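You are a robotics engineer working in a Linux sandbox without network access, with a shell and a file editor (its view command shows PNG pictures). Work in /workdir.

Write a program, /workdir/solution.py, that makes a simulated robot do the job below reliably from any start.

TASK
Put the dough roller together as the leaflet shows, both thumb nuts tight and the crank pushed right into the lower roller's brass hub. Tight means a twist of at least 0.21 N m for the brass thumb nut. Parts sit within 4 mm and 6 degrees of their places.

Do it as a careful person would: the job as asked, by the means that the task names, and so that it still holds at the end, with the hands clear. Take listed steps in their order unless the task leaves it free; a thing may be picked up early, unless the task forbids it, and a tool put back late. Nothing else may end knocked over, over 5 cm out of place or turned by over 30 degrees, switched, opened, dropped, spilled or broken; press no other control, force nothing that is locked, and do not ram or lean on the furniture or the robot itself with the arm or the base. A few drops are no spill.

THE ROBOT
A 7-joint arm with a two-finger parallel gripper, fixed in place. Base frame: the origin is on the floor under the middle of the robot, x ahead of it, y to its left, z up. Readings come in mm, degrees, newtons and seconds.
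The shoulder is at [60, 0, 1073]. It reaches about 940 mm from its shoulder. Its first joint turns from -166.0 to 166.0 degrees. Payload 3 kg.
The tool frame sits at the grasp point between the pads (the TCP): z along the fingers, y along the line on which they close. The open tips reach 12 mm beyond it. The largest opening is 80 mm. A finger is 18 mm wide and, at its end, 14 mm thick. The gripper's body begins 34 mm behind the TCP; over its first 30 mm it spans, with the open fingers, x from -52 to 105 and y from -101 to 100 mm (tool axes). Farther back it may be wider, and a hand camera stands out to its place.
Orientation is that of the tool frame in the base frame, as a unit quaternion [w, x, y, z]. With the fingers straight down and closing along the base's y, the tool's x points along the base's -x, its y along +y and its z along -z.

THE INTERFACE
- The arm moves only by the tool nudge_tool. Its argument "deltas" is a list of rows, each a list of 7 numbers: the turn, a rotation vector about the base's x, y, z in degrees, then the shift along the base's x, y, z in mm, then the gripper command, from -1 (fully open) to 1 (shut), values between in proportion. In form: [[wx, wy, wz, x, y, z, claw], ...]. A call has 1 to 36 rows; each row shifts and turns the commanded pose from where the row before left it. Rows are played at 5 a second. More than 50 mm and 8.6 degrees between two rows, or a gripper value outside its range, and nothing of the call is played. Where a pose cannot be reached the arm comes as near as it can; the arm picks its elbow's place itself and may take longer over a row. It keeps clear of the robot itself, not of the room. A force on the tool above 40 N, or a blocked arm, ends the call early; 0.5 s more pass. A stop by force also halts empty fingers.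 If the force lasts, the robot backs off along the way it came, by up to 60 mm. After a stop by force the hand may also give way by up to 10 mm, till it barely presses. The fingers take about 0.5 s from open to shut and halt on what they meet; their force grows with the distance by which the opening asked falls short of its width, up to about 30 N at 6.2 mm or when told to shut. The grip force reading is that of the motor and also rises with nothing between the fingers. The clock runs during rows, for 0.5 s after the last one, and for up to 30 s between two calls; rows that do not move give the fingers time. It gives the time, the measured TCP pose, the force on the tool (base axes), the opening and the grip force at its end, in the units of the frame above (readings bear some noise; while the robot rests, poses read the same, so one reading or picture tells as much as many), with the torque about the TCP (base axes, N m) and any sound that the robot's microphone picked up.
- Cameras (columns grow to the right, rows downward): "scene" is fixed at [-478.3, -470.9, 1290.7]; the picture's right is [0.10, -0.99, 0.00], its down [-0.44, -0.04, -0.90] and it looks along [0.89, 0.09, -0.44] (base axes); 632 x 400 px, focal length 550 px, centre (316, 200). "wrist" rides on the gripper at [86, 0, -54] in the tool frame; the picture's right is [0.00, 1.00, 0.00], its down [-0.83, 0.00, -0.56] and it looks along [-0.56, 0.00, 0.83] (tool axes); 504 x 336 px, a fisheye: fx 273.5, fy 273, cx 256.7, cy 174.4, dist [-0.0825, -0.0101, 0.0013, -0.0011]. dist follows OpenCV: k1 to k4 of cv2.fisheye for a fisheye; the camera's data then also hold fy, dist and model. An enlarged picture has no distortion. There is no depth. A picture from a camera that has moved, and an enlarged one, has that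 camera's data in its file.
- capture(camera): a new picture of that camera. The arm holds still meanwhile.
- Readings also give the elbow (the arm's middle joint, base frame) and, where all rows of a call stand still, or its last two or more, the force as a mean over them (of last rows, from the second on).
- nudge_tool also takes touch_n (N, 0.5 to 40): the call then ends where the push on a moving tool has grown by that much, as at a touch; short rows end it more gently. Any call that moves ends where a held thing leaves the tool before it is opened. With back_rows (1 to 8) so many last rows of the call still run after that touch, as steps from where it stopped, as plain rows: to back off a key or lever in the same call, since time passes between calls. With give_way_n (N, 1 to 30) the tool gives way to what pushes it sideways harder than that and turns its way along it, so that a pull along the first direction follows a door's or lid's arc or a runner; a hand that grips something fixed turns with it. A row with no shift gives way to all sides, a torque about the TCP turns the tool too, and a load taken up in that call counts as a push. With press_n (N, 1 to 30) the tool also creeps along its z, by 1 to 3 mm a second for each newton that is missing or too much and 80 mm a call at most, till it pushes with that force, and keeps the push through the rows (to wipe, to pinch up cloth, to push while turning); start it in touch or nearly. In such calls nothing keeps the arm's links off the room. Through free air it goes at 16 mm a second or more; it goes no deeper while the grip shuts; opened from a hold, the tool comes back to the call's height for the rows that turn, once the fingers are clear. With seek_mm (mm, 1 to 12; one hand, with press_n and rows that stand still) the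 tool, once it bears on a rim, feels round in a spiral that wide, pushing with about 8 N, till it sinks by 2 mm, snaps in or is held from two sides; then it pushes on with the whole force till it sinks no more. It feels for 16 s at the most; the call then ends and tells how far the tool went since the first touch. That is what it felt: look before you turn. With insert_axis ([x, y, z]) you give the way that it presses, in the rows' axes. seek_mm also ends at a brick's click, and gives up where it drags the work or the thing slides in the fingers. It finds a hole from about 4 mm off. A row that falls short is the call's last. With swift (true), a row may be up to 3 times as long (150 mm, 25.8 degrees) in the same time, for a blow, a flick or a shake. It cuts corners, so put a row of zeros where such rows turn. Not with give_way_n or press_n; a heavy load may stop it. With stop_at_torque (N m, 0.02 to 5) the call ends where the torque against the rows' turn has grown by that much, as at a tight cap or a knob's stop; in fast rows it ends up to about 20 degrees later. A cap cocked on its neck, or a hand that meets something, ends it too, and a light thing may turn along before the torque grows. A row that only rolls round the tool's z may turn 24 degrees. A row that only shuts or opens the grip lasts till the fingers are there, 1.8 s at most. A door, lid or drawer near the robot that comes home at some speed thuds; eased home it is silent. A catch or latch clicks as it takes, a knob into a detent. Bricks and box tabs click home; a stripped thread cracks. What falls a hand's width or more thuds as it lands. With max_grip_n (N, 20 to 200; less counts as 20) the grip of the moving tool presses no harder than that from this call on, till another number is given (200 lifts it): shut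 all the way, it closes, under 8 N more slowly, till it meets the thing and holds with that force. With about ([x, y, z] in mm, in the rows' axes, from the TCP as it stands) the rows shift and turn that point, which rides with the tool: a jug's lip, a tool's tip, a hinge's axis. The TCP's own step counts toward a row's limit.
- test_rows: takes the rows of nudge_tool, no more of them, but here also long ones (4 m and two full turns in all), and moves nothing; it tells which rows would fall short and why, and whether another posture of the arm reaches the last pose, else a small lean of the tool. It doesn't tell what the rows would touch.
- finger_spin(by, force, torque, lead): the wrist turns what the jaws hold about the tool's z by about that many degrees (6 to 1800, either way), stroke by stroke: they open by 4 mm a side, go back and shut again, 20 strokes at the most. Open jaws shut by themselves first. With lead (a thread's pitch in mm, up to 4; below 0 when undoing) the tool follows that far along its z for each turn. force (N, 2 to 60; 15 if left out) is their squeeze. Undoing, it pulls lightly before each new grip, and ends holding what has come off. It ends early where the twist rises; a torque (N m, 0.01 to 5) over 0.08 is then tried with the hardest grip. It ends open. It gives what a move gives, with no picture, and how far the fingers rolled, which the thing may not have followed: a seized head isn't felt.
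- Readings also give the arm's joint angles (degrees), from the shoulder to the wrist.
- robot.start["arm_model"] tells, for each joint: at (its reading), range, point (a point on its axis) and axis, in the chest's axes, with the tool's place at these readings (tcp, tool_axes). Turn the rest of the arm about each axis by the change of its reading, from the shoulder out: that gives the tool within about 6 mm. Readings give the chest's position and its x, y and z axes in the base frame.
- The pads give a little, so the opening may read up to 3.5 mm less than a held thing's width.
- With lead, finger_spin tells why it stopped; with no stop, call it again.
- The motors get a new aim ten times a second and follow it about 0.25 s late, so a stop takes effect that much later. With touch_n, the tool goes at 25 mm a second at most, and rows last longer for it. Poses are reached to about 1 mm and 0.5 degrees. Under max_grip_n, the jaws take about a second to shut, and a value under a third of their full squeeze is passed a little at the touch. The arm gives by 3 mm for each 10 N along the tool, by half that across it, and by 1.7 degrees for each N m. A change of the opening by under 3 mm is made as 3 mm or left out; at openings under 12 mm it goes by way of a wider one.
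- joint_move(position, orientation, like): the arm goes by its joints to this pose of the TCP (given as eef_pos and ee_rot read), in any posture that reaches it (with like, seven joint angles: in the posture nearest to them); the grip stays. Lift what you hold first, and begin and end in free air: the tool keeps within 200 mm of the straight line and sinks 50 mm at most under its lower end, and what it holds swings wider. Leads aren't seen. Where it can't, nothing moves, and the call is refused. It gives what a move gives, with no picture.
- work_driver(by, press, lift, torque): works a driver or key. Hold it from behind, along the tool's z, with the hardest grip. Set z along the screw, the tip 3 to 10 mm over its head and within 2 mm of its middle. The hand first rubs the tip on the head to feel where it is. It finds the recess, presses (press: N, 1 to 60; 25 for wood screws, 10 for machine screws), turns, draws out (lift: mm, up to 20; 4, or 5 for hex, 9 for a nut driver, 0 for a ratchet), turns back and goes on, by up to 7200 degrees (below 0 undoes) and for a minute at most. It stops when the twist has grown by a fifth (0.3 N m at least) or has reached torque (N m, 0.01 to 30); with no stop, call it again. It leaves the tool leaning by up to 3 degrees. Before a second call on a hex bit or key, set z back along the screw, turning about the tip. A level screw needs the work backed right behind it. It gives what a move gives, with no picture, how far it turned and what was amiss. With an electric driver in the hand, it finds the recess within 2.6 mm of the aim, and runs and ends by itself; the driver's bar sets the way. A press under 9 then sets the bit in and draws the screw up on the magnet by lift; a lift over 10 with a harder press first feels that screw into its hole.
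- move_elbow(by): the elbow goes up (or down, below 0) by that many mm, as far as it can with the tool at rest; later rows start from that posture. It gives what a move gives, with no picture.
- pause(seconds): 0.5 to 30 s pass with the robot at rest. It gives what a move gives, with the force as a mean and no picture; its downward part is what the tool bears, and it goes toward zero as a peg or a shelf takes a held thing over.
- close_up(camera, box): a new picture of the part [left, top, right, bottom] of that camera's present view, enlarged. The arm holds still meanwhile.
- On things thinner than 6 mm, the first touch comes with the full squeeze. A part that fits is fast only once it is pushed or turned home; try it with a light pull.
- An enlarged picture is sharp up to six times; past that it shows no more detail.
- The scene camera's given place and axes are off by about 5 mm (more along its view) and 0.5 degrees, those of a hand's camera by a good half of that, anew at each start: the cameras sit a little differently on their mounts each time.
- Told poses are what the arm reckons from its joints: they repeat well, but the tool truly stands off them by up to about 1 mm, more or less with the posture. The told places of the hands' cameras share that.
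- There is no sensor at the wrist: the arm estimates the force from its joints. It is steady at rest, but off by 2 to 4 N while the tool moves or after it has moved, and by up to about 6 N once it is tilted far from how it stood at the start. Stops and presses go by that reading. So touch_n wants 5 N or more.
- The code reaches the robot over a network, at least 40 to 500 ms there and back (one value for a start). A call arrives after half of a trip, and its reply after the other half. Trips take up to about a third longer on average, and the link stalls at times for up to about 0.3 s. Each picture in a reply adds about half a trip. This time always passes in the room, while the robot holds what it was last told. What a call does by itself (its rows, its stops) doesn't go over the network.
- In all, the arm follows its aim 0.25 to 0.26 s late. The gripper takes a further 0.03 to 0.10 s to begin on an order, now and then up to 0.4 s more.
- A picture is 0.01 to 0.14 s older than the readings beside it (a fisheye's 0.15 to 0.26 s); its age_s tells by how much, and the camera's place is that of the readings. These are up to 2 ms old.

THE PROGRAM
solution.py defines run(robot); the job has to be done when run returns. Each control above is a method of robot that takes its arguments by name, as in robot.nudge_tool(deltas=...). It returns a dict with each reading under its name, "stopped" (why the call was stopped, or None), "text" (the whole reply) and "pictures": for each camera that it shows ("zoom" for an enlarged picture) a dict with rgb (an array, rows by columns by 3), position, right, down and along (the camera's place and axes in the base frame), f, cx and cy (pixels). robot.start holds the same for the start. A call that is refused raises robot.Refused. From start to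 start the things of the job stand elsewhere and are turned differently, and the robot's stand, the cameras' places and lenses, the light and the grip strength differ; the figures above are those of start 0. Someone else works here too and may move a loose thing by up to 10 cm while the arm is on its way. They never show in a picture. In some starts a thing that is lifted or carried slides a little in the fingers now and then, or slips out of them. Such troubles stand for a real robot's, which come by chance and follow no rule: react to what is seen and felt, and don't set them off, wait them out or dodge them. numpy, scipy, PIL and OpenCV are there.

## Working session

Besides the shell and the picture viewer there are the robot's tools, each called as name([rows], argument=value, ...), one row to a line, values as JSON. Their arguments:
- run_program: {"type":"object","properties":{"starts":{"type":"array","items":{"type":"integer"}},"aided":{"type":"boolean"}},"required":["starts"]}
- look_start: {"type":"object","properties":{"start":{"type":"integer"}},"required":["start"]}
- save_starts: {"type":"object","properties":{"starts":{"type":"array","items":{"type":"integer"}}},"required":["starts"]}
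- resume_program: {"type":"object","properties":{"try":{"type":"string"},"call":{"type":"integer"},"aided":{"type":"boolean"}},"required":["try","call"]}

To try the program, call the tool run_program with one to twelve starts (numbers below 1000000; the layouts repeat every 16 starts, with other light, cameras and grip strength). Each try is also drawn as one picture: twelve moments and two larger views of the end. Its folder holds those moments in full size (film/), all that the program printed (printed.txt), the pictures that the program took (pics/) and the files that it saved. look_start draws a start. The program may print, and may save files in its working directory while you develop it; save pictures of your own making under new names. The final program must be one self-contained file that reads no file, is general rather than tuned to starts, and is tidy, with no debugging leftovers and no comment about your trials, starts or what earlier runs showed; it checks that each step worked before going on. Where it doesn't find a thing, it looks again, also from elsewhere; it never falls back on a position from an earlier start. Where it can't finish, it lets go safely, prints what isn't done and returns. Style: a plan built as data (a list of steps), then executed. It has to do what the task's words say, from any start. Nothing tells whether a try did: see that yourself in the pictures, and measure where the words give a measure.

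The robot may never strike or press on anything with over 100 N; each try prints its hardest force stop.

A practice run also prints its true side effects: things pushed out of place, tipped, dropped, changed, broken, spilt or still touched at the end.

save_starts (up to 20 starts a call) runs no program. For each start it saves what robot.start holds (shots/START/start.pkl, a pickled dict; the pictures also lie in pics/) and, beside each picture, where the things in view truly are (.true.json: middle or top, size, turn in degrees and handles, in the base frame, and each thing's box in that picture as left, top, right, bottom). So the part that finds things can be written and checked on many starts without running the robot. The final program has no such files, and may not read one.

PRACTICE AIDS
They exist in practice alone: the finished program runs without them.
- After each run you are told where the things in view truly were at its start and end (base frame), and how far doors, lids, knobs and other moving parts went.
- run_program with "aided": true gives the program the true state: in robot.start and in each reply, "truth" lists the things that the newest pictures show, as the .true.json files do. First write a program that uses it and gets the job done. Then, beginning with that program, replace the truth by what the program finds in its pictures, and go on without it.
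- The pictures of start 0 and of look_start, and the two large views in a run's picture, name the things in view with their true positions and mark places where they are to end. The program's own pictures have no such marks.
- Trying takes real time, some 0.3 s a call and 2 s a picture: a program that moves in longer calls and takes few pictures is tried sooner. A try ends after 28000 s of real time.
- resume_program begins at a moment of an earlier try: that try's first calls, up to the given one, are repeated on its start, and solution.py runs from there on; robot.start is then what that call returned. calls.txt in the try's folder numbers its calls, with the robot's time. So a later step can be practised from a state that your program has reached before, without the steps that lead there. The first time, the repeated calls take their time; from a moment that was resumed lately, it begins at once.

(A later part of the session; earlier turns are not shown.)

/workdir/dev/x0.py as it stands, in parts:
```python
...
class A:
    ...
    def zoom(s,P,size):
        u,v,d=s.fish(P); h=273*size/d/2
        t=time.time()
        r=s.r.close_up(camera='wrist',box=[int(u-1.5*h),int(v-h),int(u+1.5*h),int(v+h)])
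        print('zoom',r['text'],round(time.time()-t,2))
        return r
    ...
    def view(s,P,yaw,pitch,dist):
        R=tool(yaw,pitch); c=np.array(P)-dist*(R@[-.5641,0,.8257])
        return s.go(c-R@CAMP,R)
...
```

View /tmp/m.png

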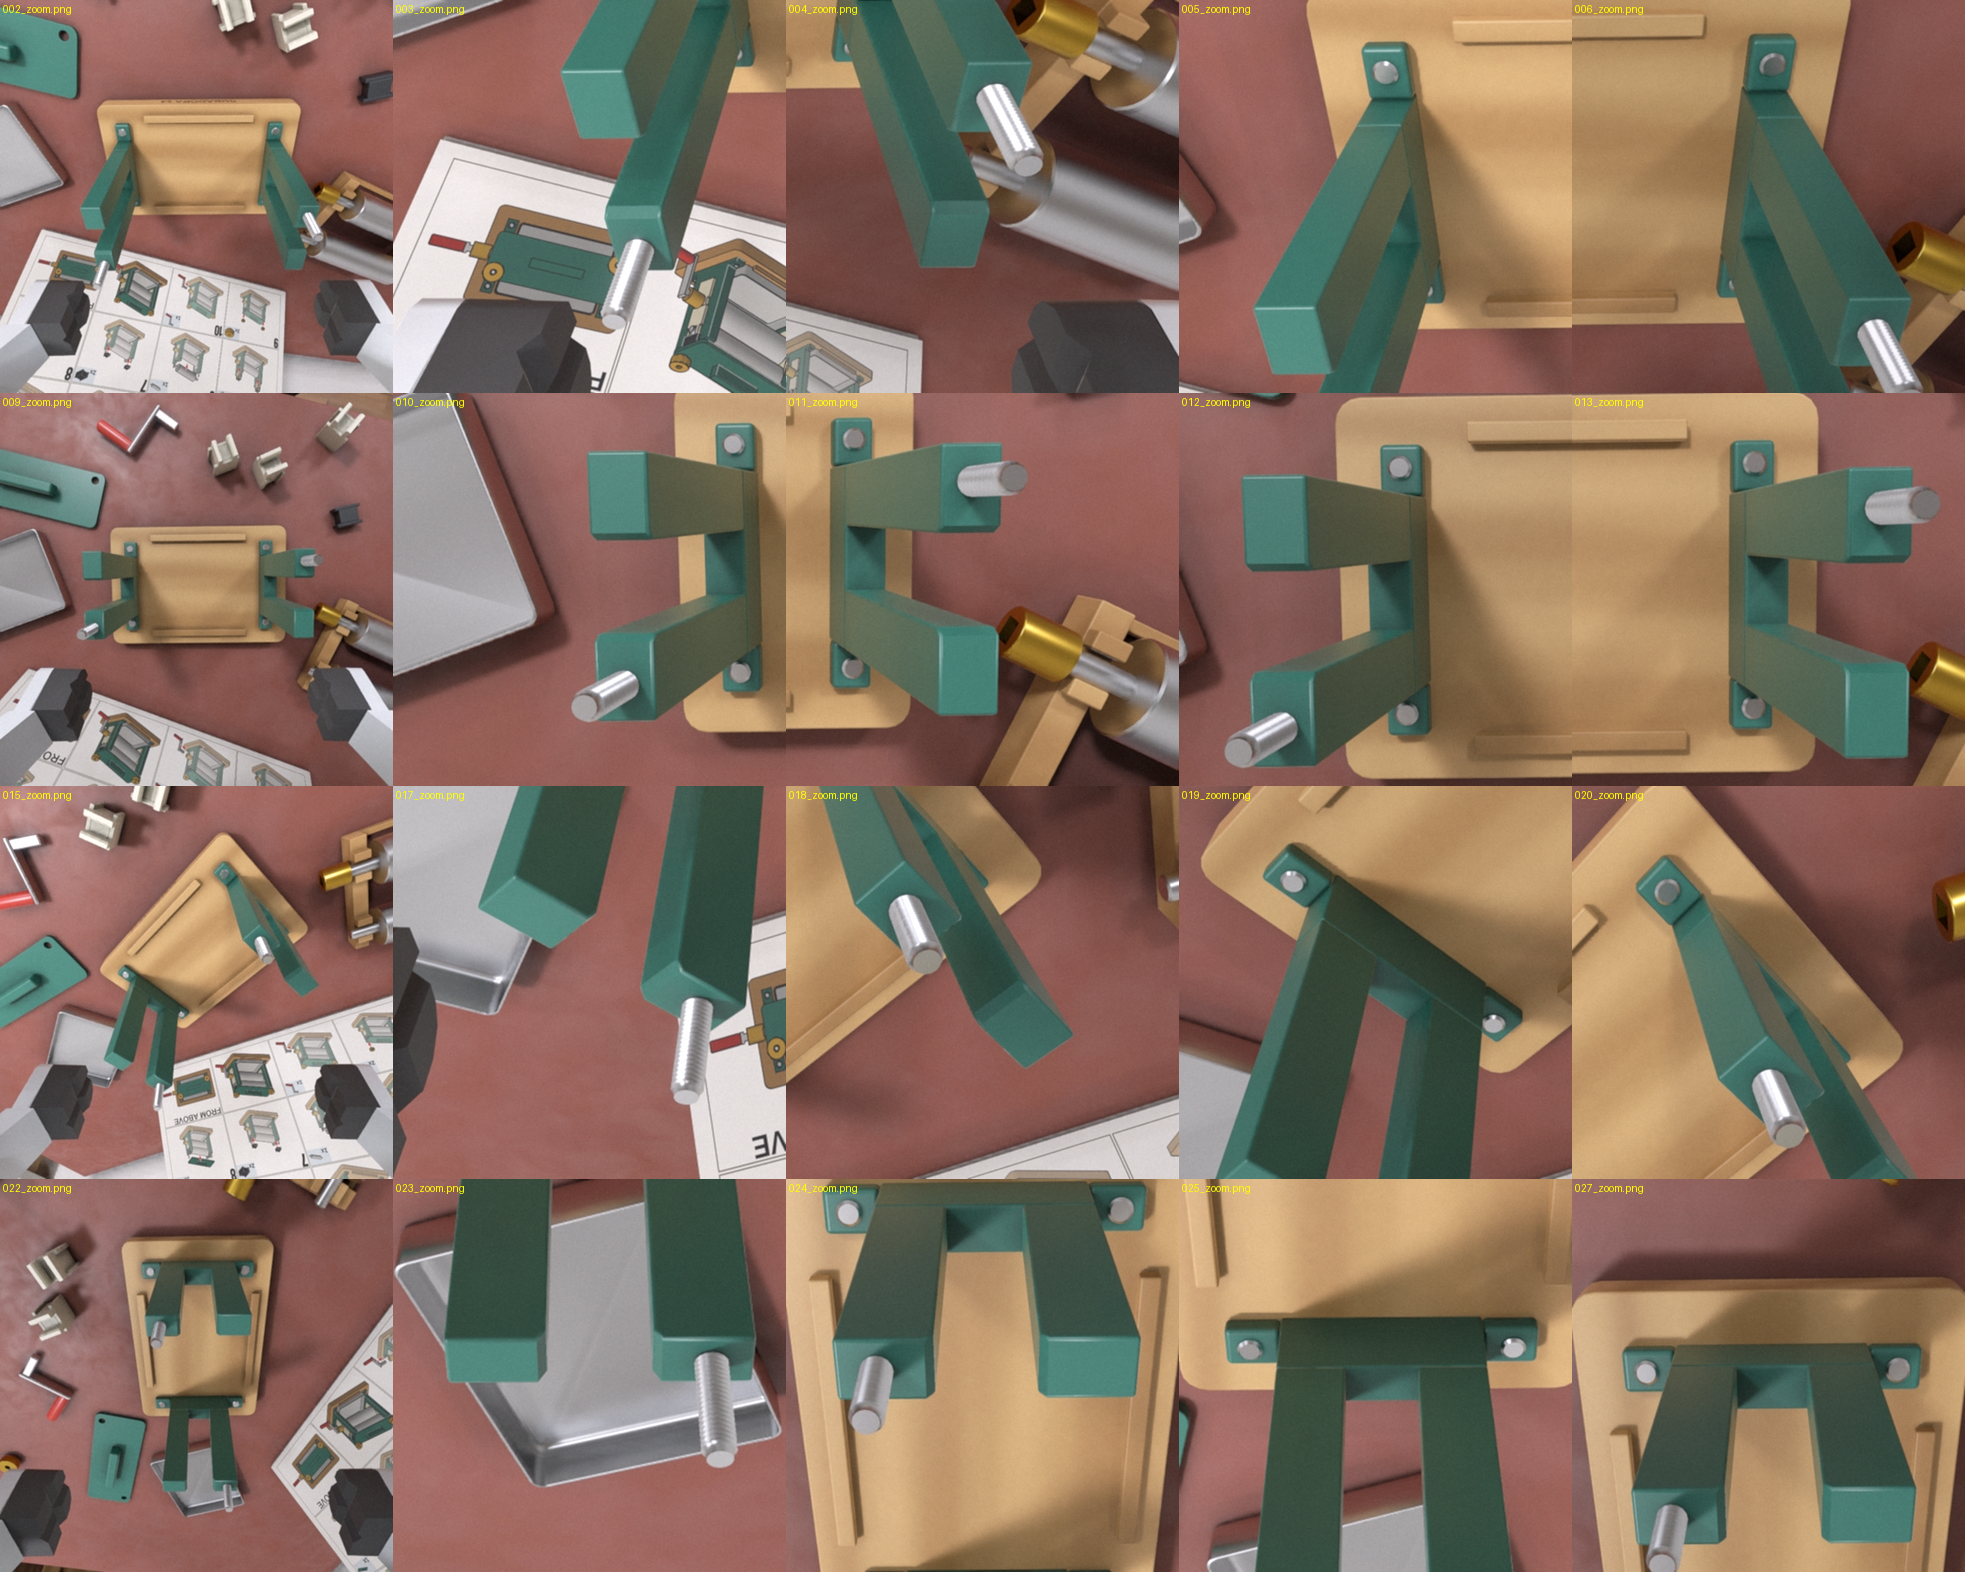

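View /tmp/m2.png

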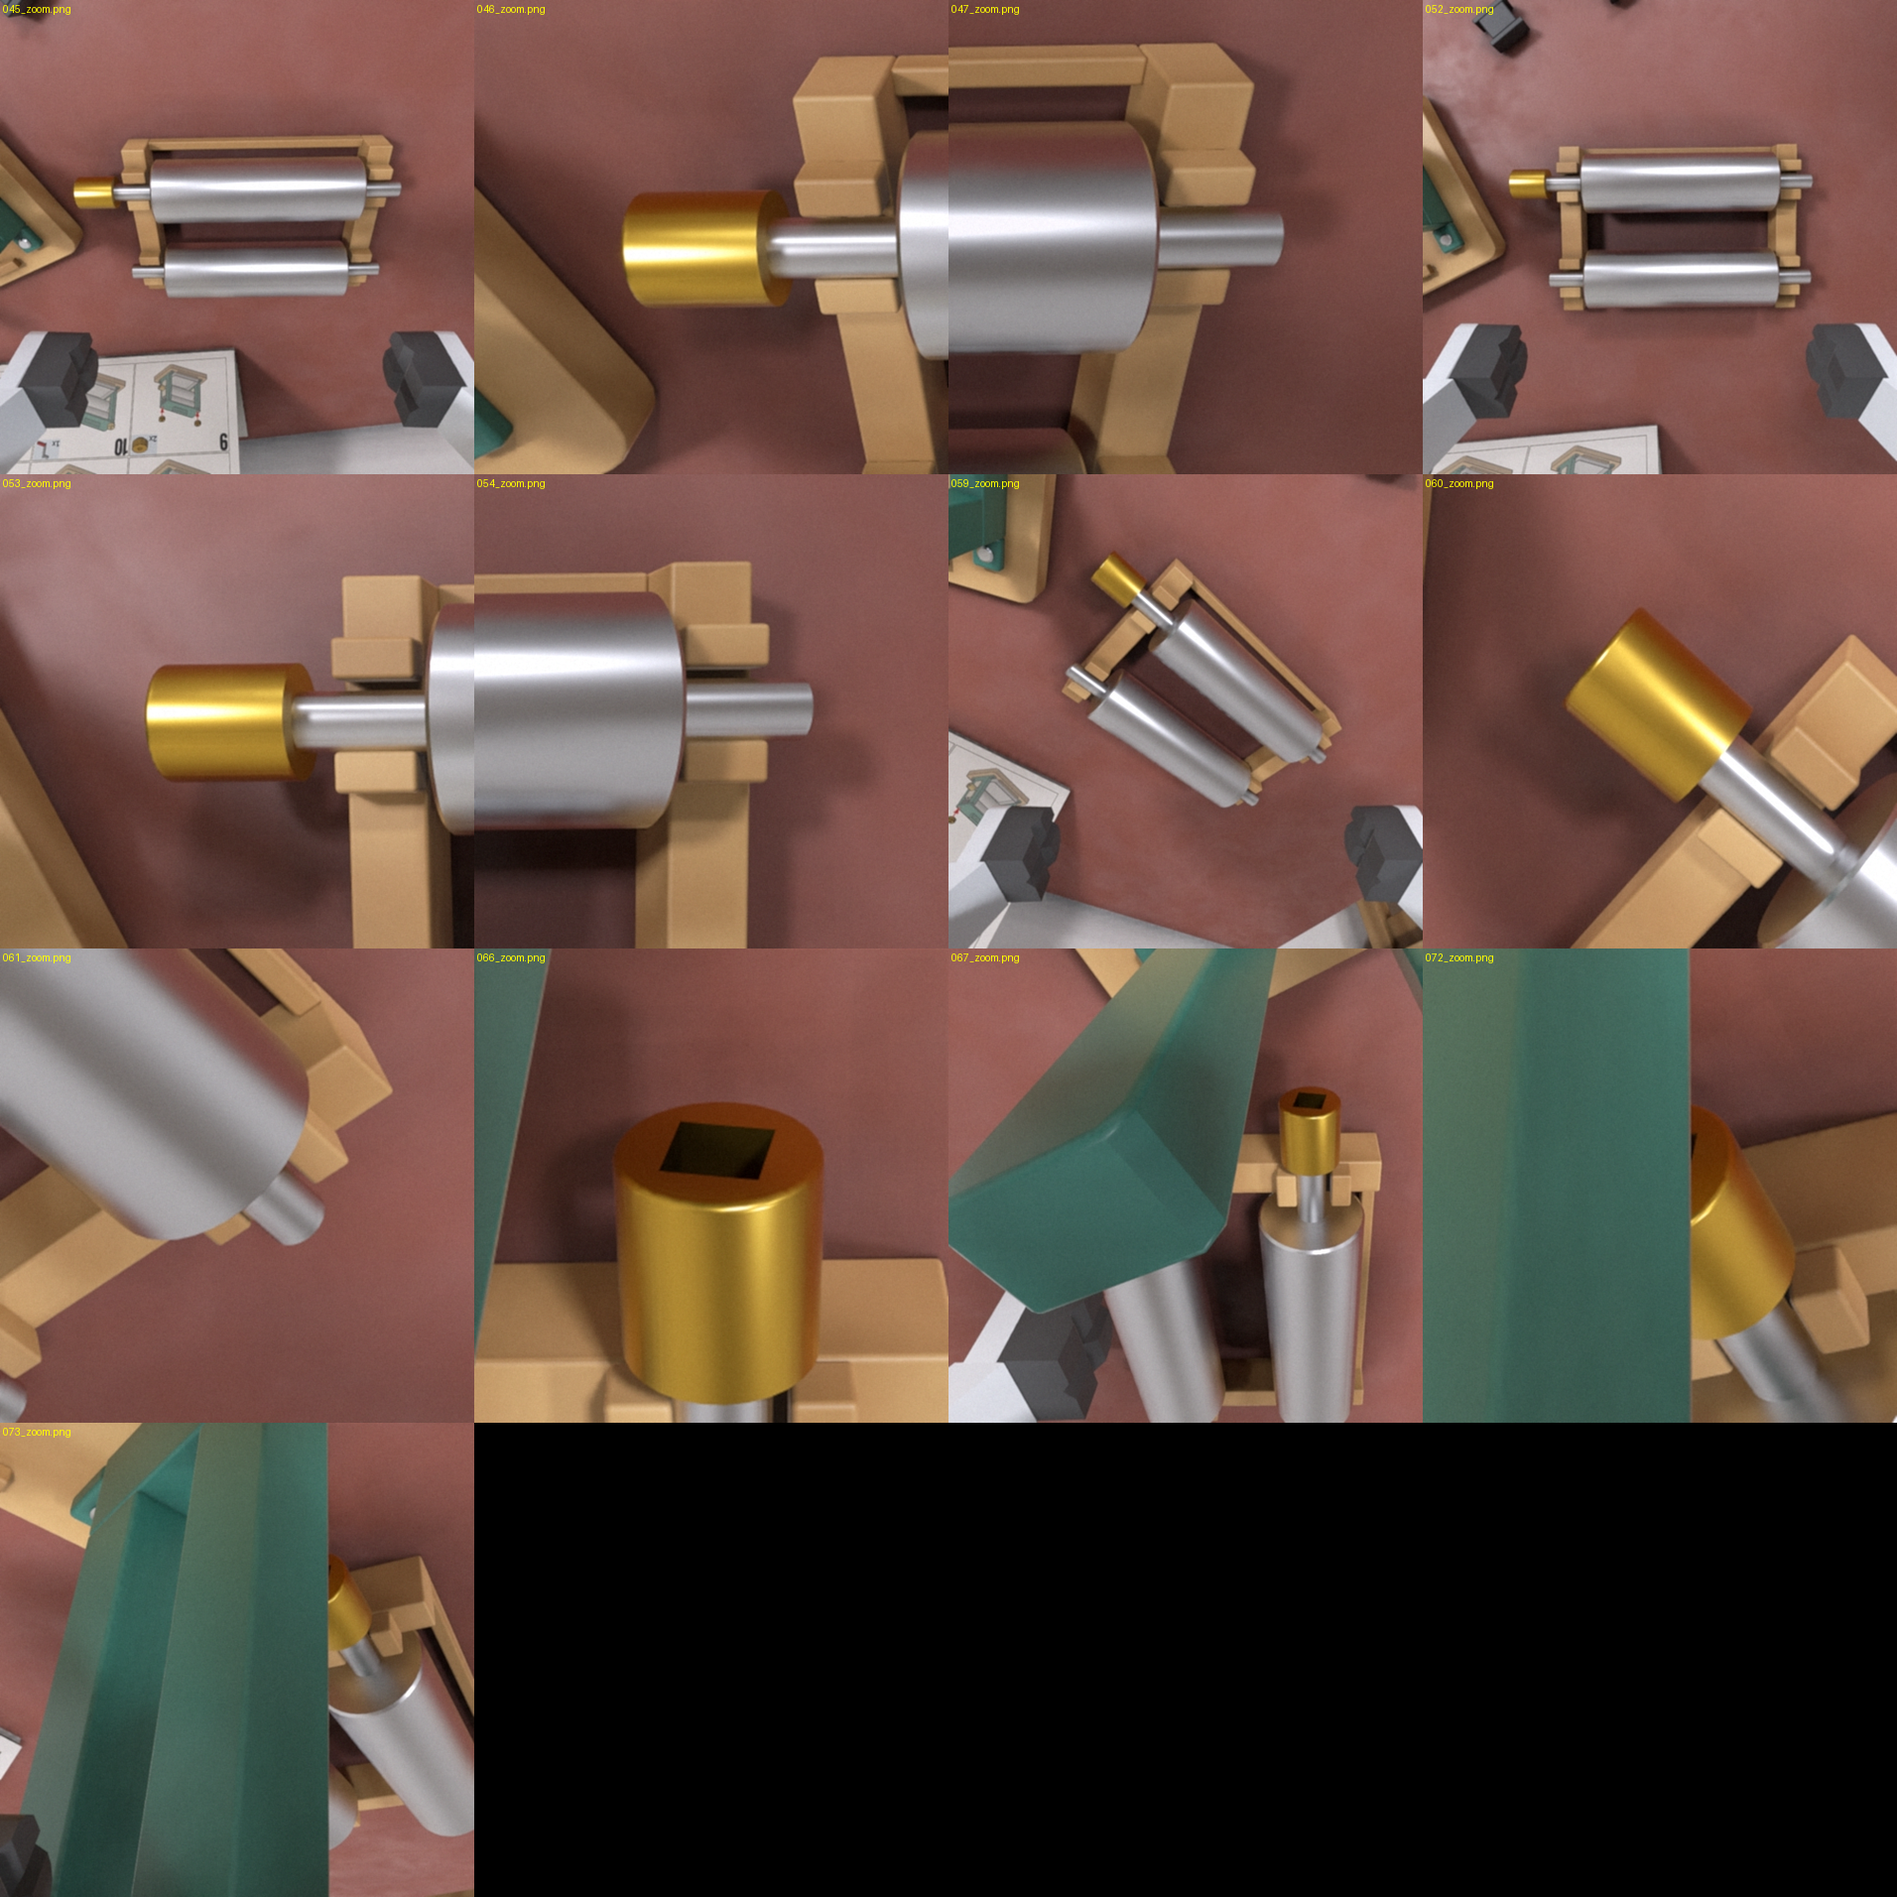

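View /tmp/m3.png

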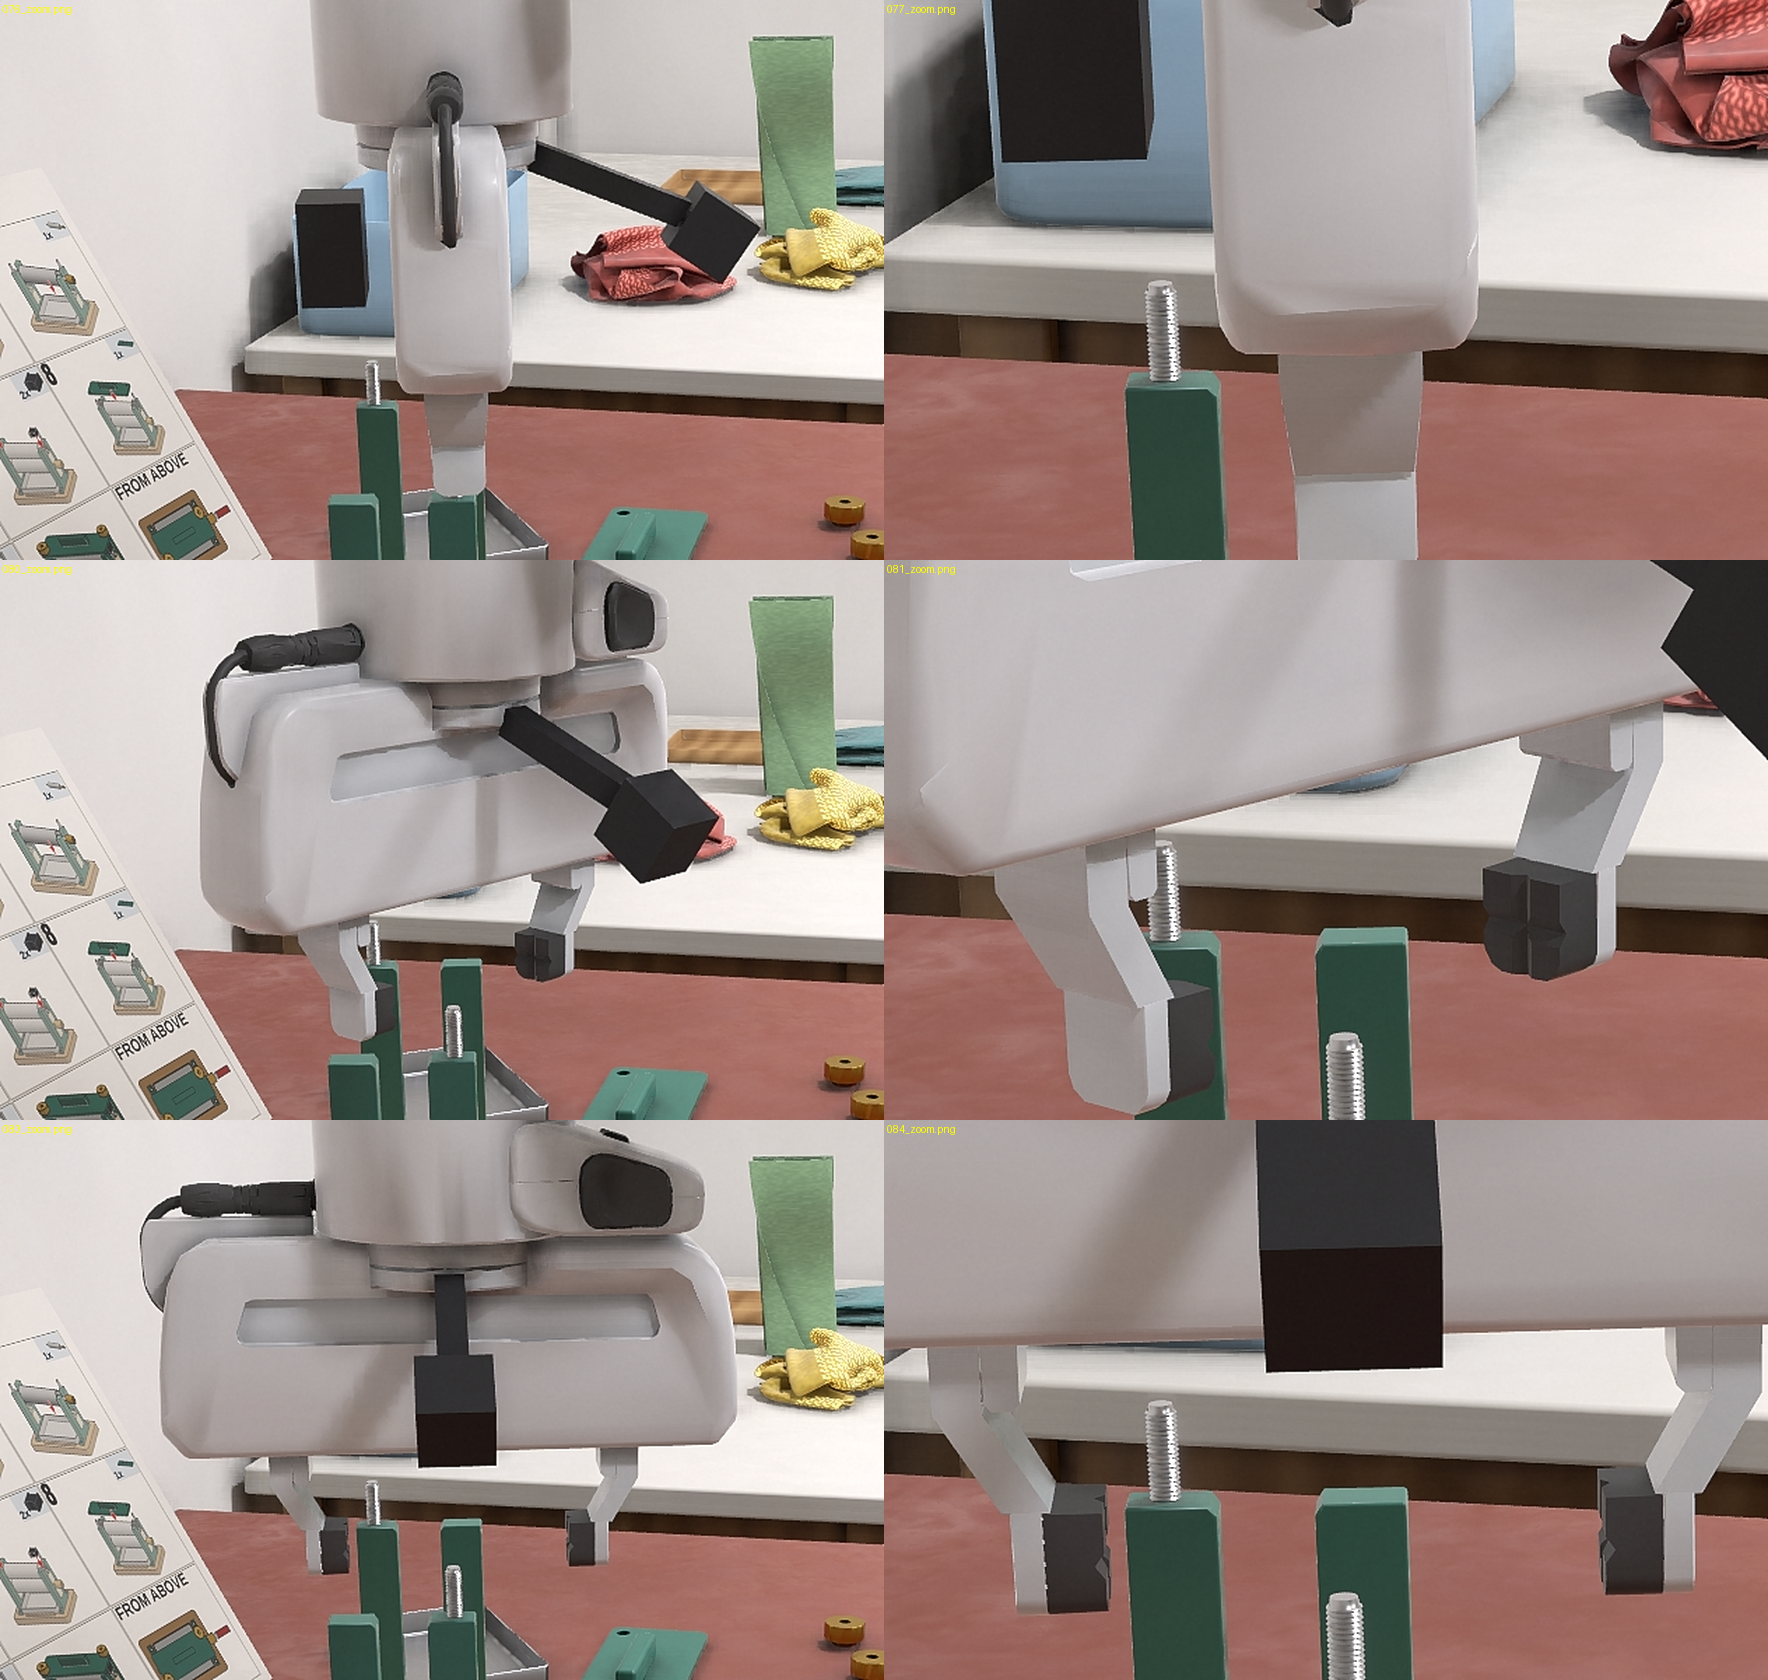

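```bash
cd /workdir; cat > dev/meas.py <<'EOF'
import numpy as np, cv2, json, glob
from scipy.spatial import ConvexHull
from scipy.spatial.transform import Rotation as Rot
from scipy.ndimage import map_coordinates
from PIL import Image
def Rz(d): return Rot.from_euler('z',d,degrees=True).as_matrix()
def Rx(d): return Rot.from_euler('x',d,degrees=True).as_matrix()
class Solid:
    def __init__(s,pts,topo=None):
        s.V=np.array(pts,float)
        h=ConvexHull(s.V); eq=h.equations
        E=[]
        for f,(tri,nb) in enumerate(zip(h.simplices,h.neighbors)):
            for k in range(3):
                g=nb[k]
                if g>f and eq[f,:3]@eq[g,:3]<0.99999:
                    E.append((tri[(k+1)%3],tri[(k+2)%3],f,g))
        E=np.array(E); s.E=E[:,:2]; s.n1=eq[E[:,2],:3]; s.n2=eq[E[:,3],:3]
        s.planes=np.unique(eq.round(6),axis=0)
def boxp(x,y,z): return [(a,b,c) for a in x for b in y for c in z]
def cylp(axis,c,r,rng,n=32,r2=None):
    t=np.arange(n)*2*np.pi/n; out=[]
    for h,rr in zip(rng,np.broadcast_to(r,len(rng))):
        for a in t:
            q=[c[0]+rr*np.cos(a),c[1]+rr*np.sin(a)]; q.insert(axis,h); out.append(q)
    return out
def rrect(hx,hy,r,z,n=5,c=(0,0)):
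    out=[]
    for zz in z:
        for k,(sx,sy) in enumerate(((1,1),(-1,1),(-1,-1),(1,-1))):
            for a in np.linspace(0,np.pi/2,n)+k*np.pi/2:
                out.append((c[0]+sx*(hx-r)+r*np.cos(a),c[1]+sy*(hy-r)+r*np.sin(a),zz))
    return out
class View:
    def __init__(s,f):
        s.name=f; d=json.load(open(f[:-4]+'.json')); s.rgb=np.array(Image.open(f).convert('RGB'))
        s.p=np.array(d['position']); R=np.array([d['right'],d['down'],d['along']]).T
        u,_,v=np.linalg.svd(R); s.R=u@v; s.f=d['f']; s.c=np.array([d['cx'],d['cy']])
        s.img=cv2.GaussianBlur(np.sqrt(s.rgb.astype(np.float32)/255),(0,0),1.0)
    def cam(s,cal): return s.p+s.R@cal[:3], s.R@Rot.from_rotvec(cal[3:6],degrees=True).as_matrix()
    def proj(s,X,cal):
        p,R=s.cam(cal); q=(X-p)@R; return s.f*q[:,:2]/q[:,2:]+s.c
def hidden(P,eye,solids):
    d=eye-P; L=np.linalg.norm(d,axis=1); d=d/L[:,None]; hid=np.zeros(len(P),bool)
    for s in solids:
        n,o=s.planes[:,:3],s.planes[:,3]+0.05
        a=P@n.T+o; b=d@n.T
        with np.errstate(all='ignore'): t=-a/b
        lo=np.where(b<0,t,-1e9).max(1); hi=np.where(b>0,t,1e9).min(1)
        hid|=(np.maximum(lo,0.0)<hi)&(hi>0.1)
    return hid
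def samples(pieces,view,cal,step_px=6,sil_only=False):
    """pieces: list of (points, kind)"""
    eye,_=view.cam(cal); S=[Solid(p) if k!='loop' else None for p,k in pieces]; out=[]; off=0
    for (pts,kind),s in zip(pieces,S):
        pts=np.array(pts,float)
        if kind=='loop':
            E=np.array([(i,(i+1)%len(pts)) for i in range(len(pts))]); sil=np.ones(len(E),bool)
        elif kind=='occ': off+=len(pts); continue
        else:
            v=eye-pts[s.E].mean(1); a=(v*s.n1).sum(1)>0; b=(v*s.n2).sum(1)>0
            use=(a!=b)|(a&b&((s.n1*s.n2).sum(1)<0.8)&(not sil_only))
            if kind=='top': use=(pts[s.E][:,:,2]>pts[:,2].max()-0.9).all(1)
            E=s.E[use]
        for i,j in E:
            L=np.linalg.norm(np.diff(view.proj(pts[[i,j]],cal),axis=0)); n=int(min(200,max(1,L/step_px)))
            for t in (np.arange(n)+.5)/n: out.append((i+off,j+off,t))
        off+=len(pts)
    out=np.array(out); V=np.vstack([np.array(p,float) for p,k in pieces])
    i,j,t=out[:,0].astype(int),out[:,1].astype(int),out[:,2:]
    P=V[i]*(1-t)+V[j]*t; uv=view.proj(P,cal)
    ok=~hidden(P,eye,[s for s in S if s is not None])&(uv>8).all(1)&(uv<np.array(view.rgb.shape[1::-1])-8).all(1)
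    return i[ok],j[ok],t[ok]
def search(view,uv,nrm,rng):
    s=np.arange(-rng-1,rng+1.01,0.5); tan=np.c_[-nrm[:,1],nrm[:,0]]
    prof=0
    for k in (-2,0,2):
        xy=(uv+k*tan)[:,None]+s[None,:,None]*nrm[:,None]
        prof=prof+cv2.remap(view.img,xy[...,0].astype('f'),xy[...,1].astype('f'),cv2.INTER_LINEAR,borderMode=cv2.BORDER_REPLICATE)/3
    g=np.linalg.norm(prof[:,2:]-prof[:,:-2],axis=2); s=s[1:-1]
    pk=(g[:,1:-1]>g[:,:-2])&(g[:,1:-1]>=g[:,2:])
    sc=np.where(pk,np.sqrt(g[:,1:-1])*np.exp(-.5*(s[1:-1]/rng/.7)**2),0); k=sc.argmax(1)+1; r=np.arange(len(k))
    a,b,c=g[r,k-1],g[r,k],g[r,k+1]
    off=s[k]+0.5*0.5*(a-c)/np.minimum(a-2*b+c,-1e-9)
    return off,np.where(sc.max(1)>0,np.clip((b-0.004)/0.015,0,1),0)
def fit(items,P,free,rngs=(2,1.5,1,.7,.5,.5,.4),prior={}):
    """items: (builder(P)->pieces, views)"""
    calv=lambda P,v=None: np.array([P['c%d'%k] for k in range(6)])+(np.array([P.get(v.key+a,0) for a in 'uvw']+[0,0,0]) if v is not None and hasattr(v,'key') else 0)
    for rg in rngs:
        obs=[]
        for b,views in items:
            pcs=b(P); V=np.vstack([np.array(p,float) for p,k in pcs])
            for v in views:
                cal=calv(P,v); i,j,t=samples(pcs,v,cal)
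                if len(i)<5: continue
                X=V[i]*(1-t)+V[j]*t; uv=v.proj(X,cal); d=v.proj(X+0.001*(V[j]-V[i]),cal)-uv; d/=np.linalg.norm(d,axis=1)[:,None]+1e-12
                n=np.c_[-d[:,1],d[:,0]]; sc=v.f/np.median(np.linalg.norm(X-v.p,axis=1))
                off,w=search(v,uv,n,max(2,rg*sc)); obs.append((b,v,i,j,t,uv+off[:,None]*n,n,w,sc))
        def res(P):
            Vs={b:np.vstack([np.array(p,float) for p,k in b(P)]) for b,_ in items}
            return np.concatenate([((v.proj(Vs[b][i]*(1-t)+Vs[b][j]*t,calv(P,v))-m)*n).sum(1)/sc for b,v,i,j,t,m,n,w,sc in obs])
        W=np.concatenate([o[7] for o in obs]); r=res(P)
        J=np.array([(res({**P,k:P[k]+0.01})-r)/0.01 for k in free]).T
        dx=np.zeros(len(free))
        lam=np.array([prior.get(k,(0,1e9))[1] for k in free])**-2.; x0=np.array([P[k]-prior.get(k,(0,1))[0] for k in free])
        for it in range(6):
            e=r+J@dx; w=W/(1+(e/(rg*0.35))**2)
            dx=-np.linalg.solve(J.T@(J*w[:,None])+np.diag(lam)+0.3*np.eye(len(free)),J.T@(w*r)+lam*x0)
        for k,d in zip(free,dx): P[k]+=d
        print('rg',rg,'n',len(r),'med',np.median(abs(e[W>.5])).round(3))
    print({k:round(float(P[k]),2) for k in free})
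    return calv
def overlay(items,P,calv,out,cols=4,scale=1):
    ims=[]
    for b,views in items:
        pcs=b(P); V=np.vstack([np.array(p,float) for p,k in pcs])
        for v in views:
            im=cv2.resize(v.rgb,None,fx=scale,fy=scale); i,j,t=samples(pcs,v,calv(P,v),4)
            for u in v.proj(V[i]*(1-t)+V[j]*t,calv(P,v)): cv2.circle(im,tuple((((u+.5)*scale-.5)*8).round().astype(int)),6,(0,0,255),-1,cv2.LINE_AA,3)
            ims.append(im)
    while len(ims)%cols: ims.append(ims[0]*0)
    Image.fromarray(np.vstack([np.hstack(ims[k:k+cols]) for k in range(0,len(ims),cols)])).save(out)
def place(pcs,R,p): return [(np.array(q,float)@R.T+p,k) for q,k in pcs]
EOF
cat > dev/m1.py <<'EOF'
from meas import *
Z=[View(f) for f in sorted(glob.glob('../runs/005_start1/pics/*zoom.png'))]
P={f'c{k}':0. for k in range(6)}
for k,v in enumerate(Z):
    v.key=f'v{k}'
    for a in 'uvw': P[v.key+a]=0.
P.update(bx=58.,by=414.,ba=143.,bhx=12.5,bhy=16.,bfi=8.8,bcy=12.,bfh=32.,bei=6.3,beo=12.3,bh=47.,bch=1.5)
def block(P):
    g=lambda k:P['b'+k]; pc=[(boxp((-g('fi'),g('fi')),(-g('cy'),g('cy')),(0,g('fh'))),'s')]
    for s in (1,-1):
        pc.append((boxp((s*g('fi'),s*g('hx')),(-g('hy'),g('hy')),(0,g('fh'))),'s'))
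        pc.append(([(x,s*y,z) for x in (-g('hx'),g('hx')) for y,z in ((g('ei'),g('fh')),(g('eo'),g('fh')),(g('eo'),g('h')),(g('ei')+g('ch'),g('h')),(g('ei'),g('h')-g('ch')*1.5))],'s'))
    return place(pc,Rz(g('a')),[g('x'),g('y'),740])
P.update(px=108.,py=462.,pa=67.,phx=12.5,phy=16.,pfi=8.8,pcy=12.,ph=16.)
def pad(P):
    g=lambda k:P['p'+k]; pc=[(boxp((-g('fi'),g('fi')),(-g('cy'),g('cy')),(0,g('h'))),'s')]
    for s in (1,-1): pc.append((boxp((s*g('fi'),s*g('hx')),(-g('hy'),g('hy')),(0,g('h'))),'s'))
    return place(pc,Rz(g('a')),[g('x'),g('y'),740])
P.update(nx=440.,ny=14.,nr=14.3,nh=17.,ni=4.3)
def nut(P):
    g=lambda k:P['n'+k]
    return place([(cylp(2,(0,0),g('r'),(0,g('h'))),'top'),(cylp(2,(0,0),g('i'),(g('h'),)),'loop')],np.eye(3),[g('x'),g('y'),740])
P.update(lx=527.,ly=152.,la=-45.,lhx=98.,lhy=36.,lt=4.,lgx=38.,lgy=7.,lh=24.,lox=85.,loy=26.,lor=5.,lr=8.)
def plate(P):
    g=lambda k:P['l'+k]
    pc=[(rrect(g('hx'),g('hy'),g('r'),(0,g('t'))),'s'),(boxp((-g('gx'),g('gx')),(-g('gy'),g('gy')),(g('t'),g('h'))),'s')]
    for s in (1,-1): pc.append((cylp(2,(s*g('ox'),s*g('oy')),g('or'),(g('t'),),16),'loop'))
    return place(pc,Rz(g('a')),[g('x'),g('y'),740])
P.update(kx=364.,ky=167.,ka=-67.,ks0=-42.5,ks1=-12.5,ka1=-8.5,kh1=42.5,ksy=27.,ksw=5.,khy=-27.,khr=8.,kay=35.,kaz=8.,kz=8.)
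def crank(P):
    g=lambda k:P['k'+k]
    pc=[(boxp((g('s0'),g('s1')),(g('sy')-g('sw'),g('sy')+g('sw')),(-g('sw'),g('sw'))),'top'),(boxp((g('s1'),g('a1')),(-g('ay'),g('ay')),(-g('az'),g('az'))),'top'),(cylp(0,(g('hy'),0),g('hr'),(g('a1'),g('h1'))),'s')]
    return place(pc,Rz(g('a')),[g('x'),g('y'),740+g('z')])
items=[(block,Z[0:6]),(pad,Z[6:10]),(nut,Z[14:18]),(plate,Z[18:21])]
cal=[f'c{k}' for k in range(6)]
pose='bx by ba px py pa nx ny lx ly la'.split()
prior={k:(0,0.15) for k in P if k[0]=='v'}
calv=fit(items,P,cal+pose,rngs=(4,3,2,1.5))
calv=fit(items,P,[k for k in P if k[0] in 'cbpnlv'],prior=prior)
overlay(items+[(crank,Z[10:14])],P,calv,'/tmp/m.png',cols=5,scale=0.78)
import pickle; pickle.dump(P,open('/tmp/P1.pkl','wb'))
EOF
cd dev; time python3 m1.py
```

```text
rg 4 n 6348 med 0.403
rg 3 n 6479 med 0.269
rg 2 n 6461 med 0.244
rg 1.5 n 6457 med 0.227
{'c0': -0.76, 'c1': 1.7, 'c2': 3.39, 'c3': 0.01, 'c4': -0.18, 'c5': 0.52, 'bx': 58.41, 'by': 414.05, 'ba': 142.38, 'px': 107.65, 'py': 462.1, 'pa': 66.39, 'nx': 440.39, 'ny': 13.77, 'lx': 527.17, 'ly': 151.35, 'la': -45.41}
rg 2 n 6460 med 0.095
rg 1.5 n 6444 med 0.089
rg 1 n 6439 med 0.082
rg 0.7 n 6470 med 0.08
rg 0.5 n 6444 med 0.076
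rg 0.5 n 6456 med 0.074
rg 0.4 n 6456 med 0.074
{'c0': -0.5, 'c1': 1.75, 'c2': 4.42, 'c3': 0.06, 'c4': -0.28, 'c5': 0.61, 'v0u': -0.09, 'v0v': -0.01, 'v0w': 0.0, 'v1u': 0.11, 'v1v': 0.18, 'v1w': -0.02, 'v2u': -0.05, 'v2v': -0.08, 'v2w': -0.0, 'v3u': 0.02, 'v3v': 0.13, 'v3w': 0.01, 'v4u': -0.13, 'v4v': -0.08, 'v4w': -0.01, 'v5u': 0.14, 'v5v': -0.03, 'v5w': 0.01, 'v6u': 0.04, 'v6v': 0.23, 'v6w': 0.0, 'v7u': -0.0, 'v7v': -0.15, 'v7w': 0.0, 'v8u': -0.06, 'v8v': -0.04, 'v8w': -0.01, 'v9u': 0.09, 'v9v': -0.17, 'v9w': 0.0, 'v10u': 0.0, 'v10v': 0.0, 'v10w': 0.0, 'v11u': 0.0, 'v11v': 0.0, 'v11w': 0.0, 'v12u': 0.0, 'v12v': 0.0, 'v12w': 0.0, 'v13u': 0.0, 'v13v': 0.0, 'v13w': 0.0, 'v14u': -0.09, 'v14v': -0.01, 'v14w': -0.0, 'v15u': -0.06, 'v15v': 0.0, 'v15w': -0.0, 'v16u': 0.09, 'v16v': -0.05, 'v16w': 0.0, 'v17u': 0.03, 'v17v': 0.01, 'v17w': 0.0, 'v18u': 0.06, 'v18v': -0.08, 'v18w': -0.0, 'v19u': -0.04, 'v19v': 0.03, 'v19w': -0.01, 'v20u': -0.04, 'v20v': 0.11, 'v20w': 0.01, 'v21u': 0.0, 'v21v': 0.0, 'v21w': 0.0, 'v22u': 0.0, 'v22v': 0.0, 'v22w': 0.0, 'v23u': 0.0, 'v23v': 0.0, 'v23w': 0.0, 'bx': 58.49, 'by': 414.04, 'ba': 142.27, 'bhx': 12.57, 'bhy': 15.9, 'bfi': 8.57, 'bcy': 11.77, 'bfh': 32.03, 'bei': 6.45, 'beo': 11.97, 'bh': 46.29, 'bch': 1.44, 'px': 107.7, 'py': 462.17, 'pa': 66.42, 'phx': 12.37, 'phy': 15.66, 'pfi': 8.71, 'pcy': 11.64, 'ph': 15.41, 'nx': 440.54, 'ny': 13.81, 'nr': 14.25, 'nh': 16.58, 'ni': 4.3, 'lx': 526.97, 'ly': 150.98, 'la': -45.52, 'lhx': 97.56, 'lhy': 35.83, 'lt': 5.78, 'lgx': 38.47, 'lgy': 6.92, 'lh': 23.01, 'lox': 84.78, 'loy': 25.95, 'lor': 4.66, 'lr': 8.29}
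real	0m7.468s
user	0m7.499s
sys	0m0.447s
```

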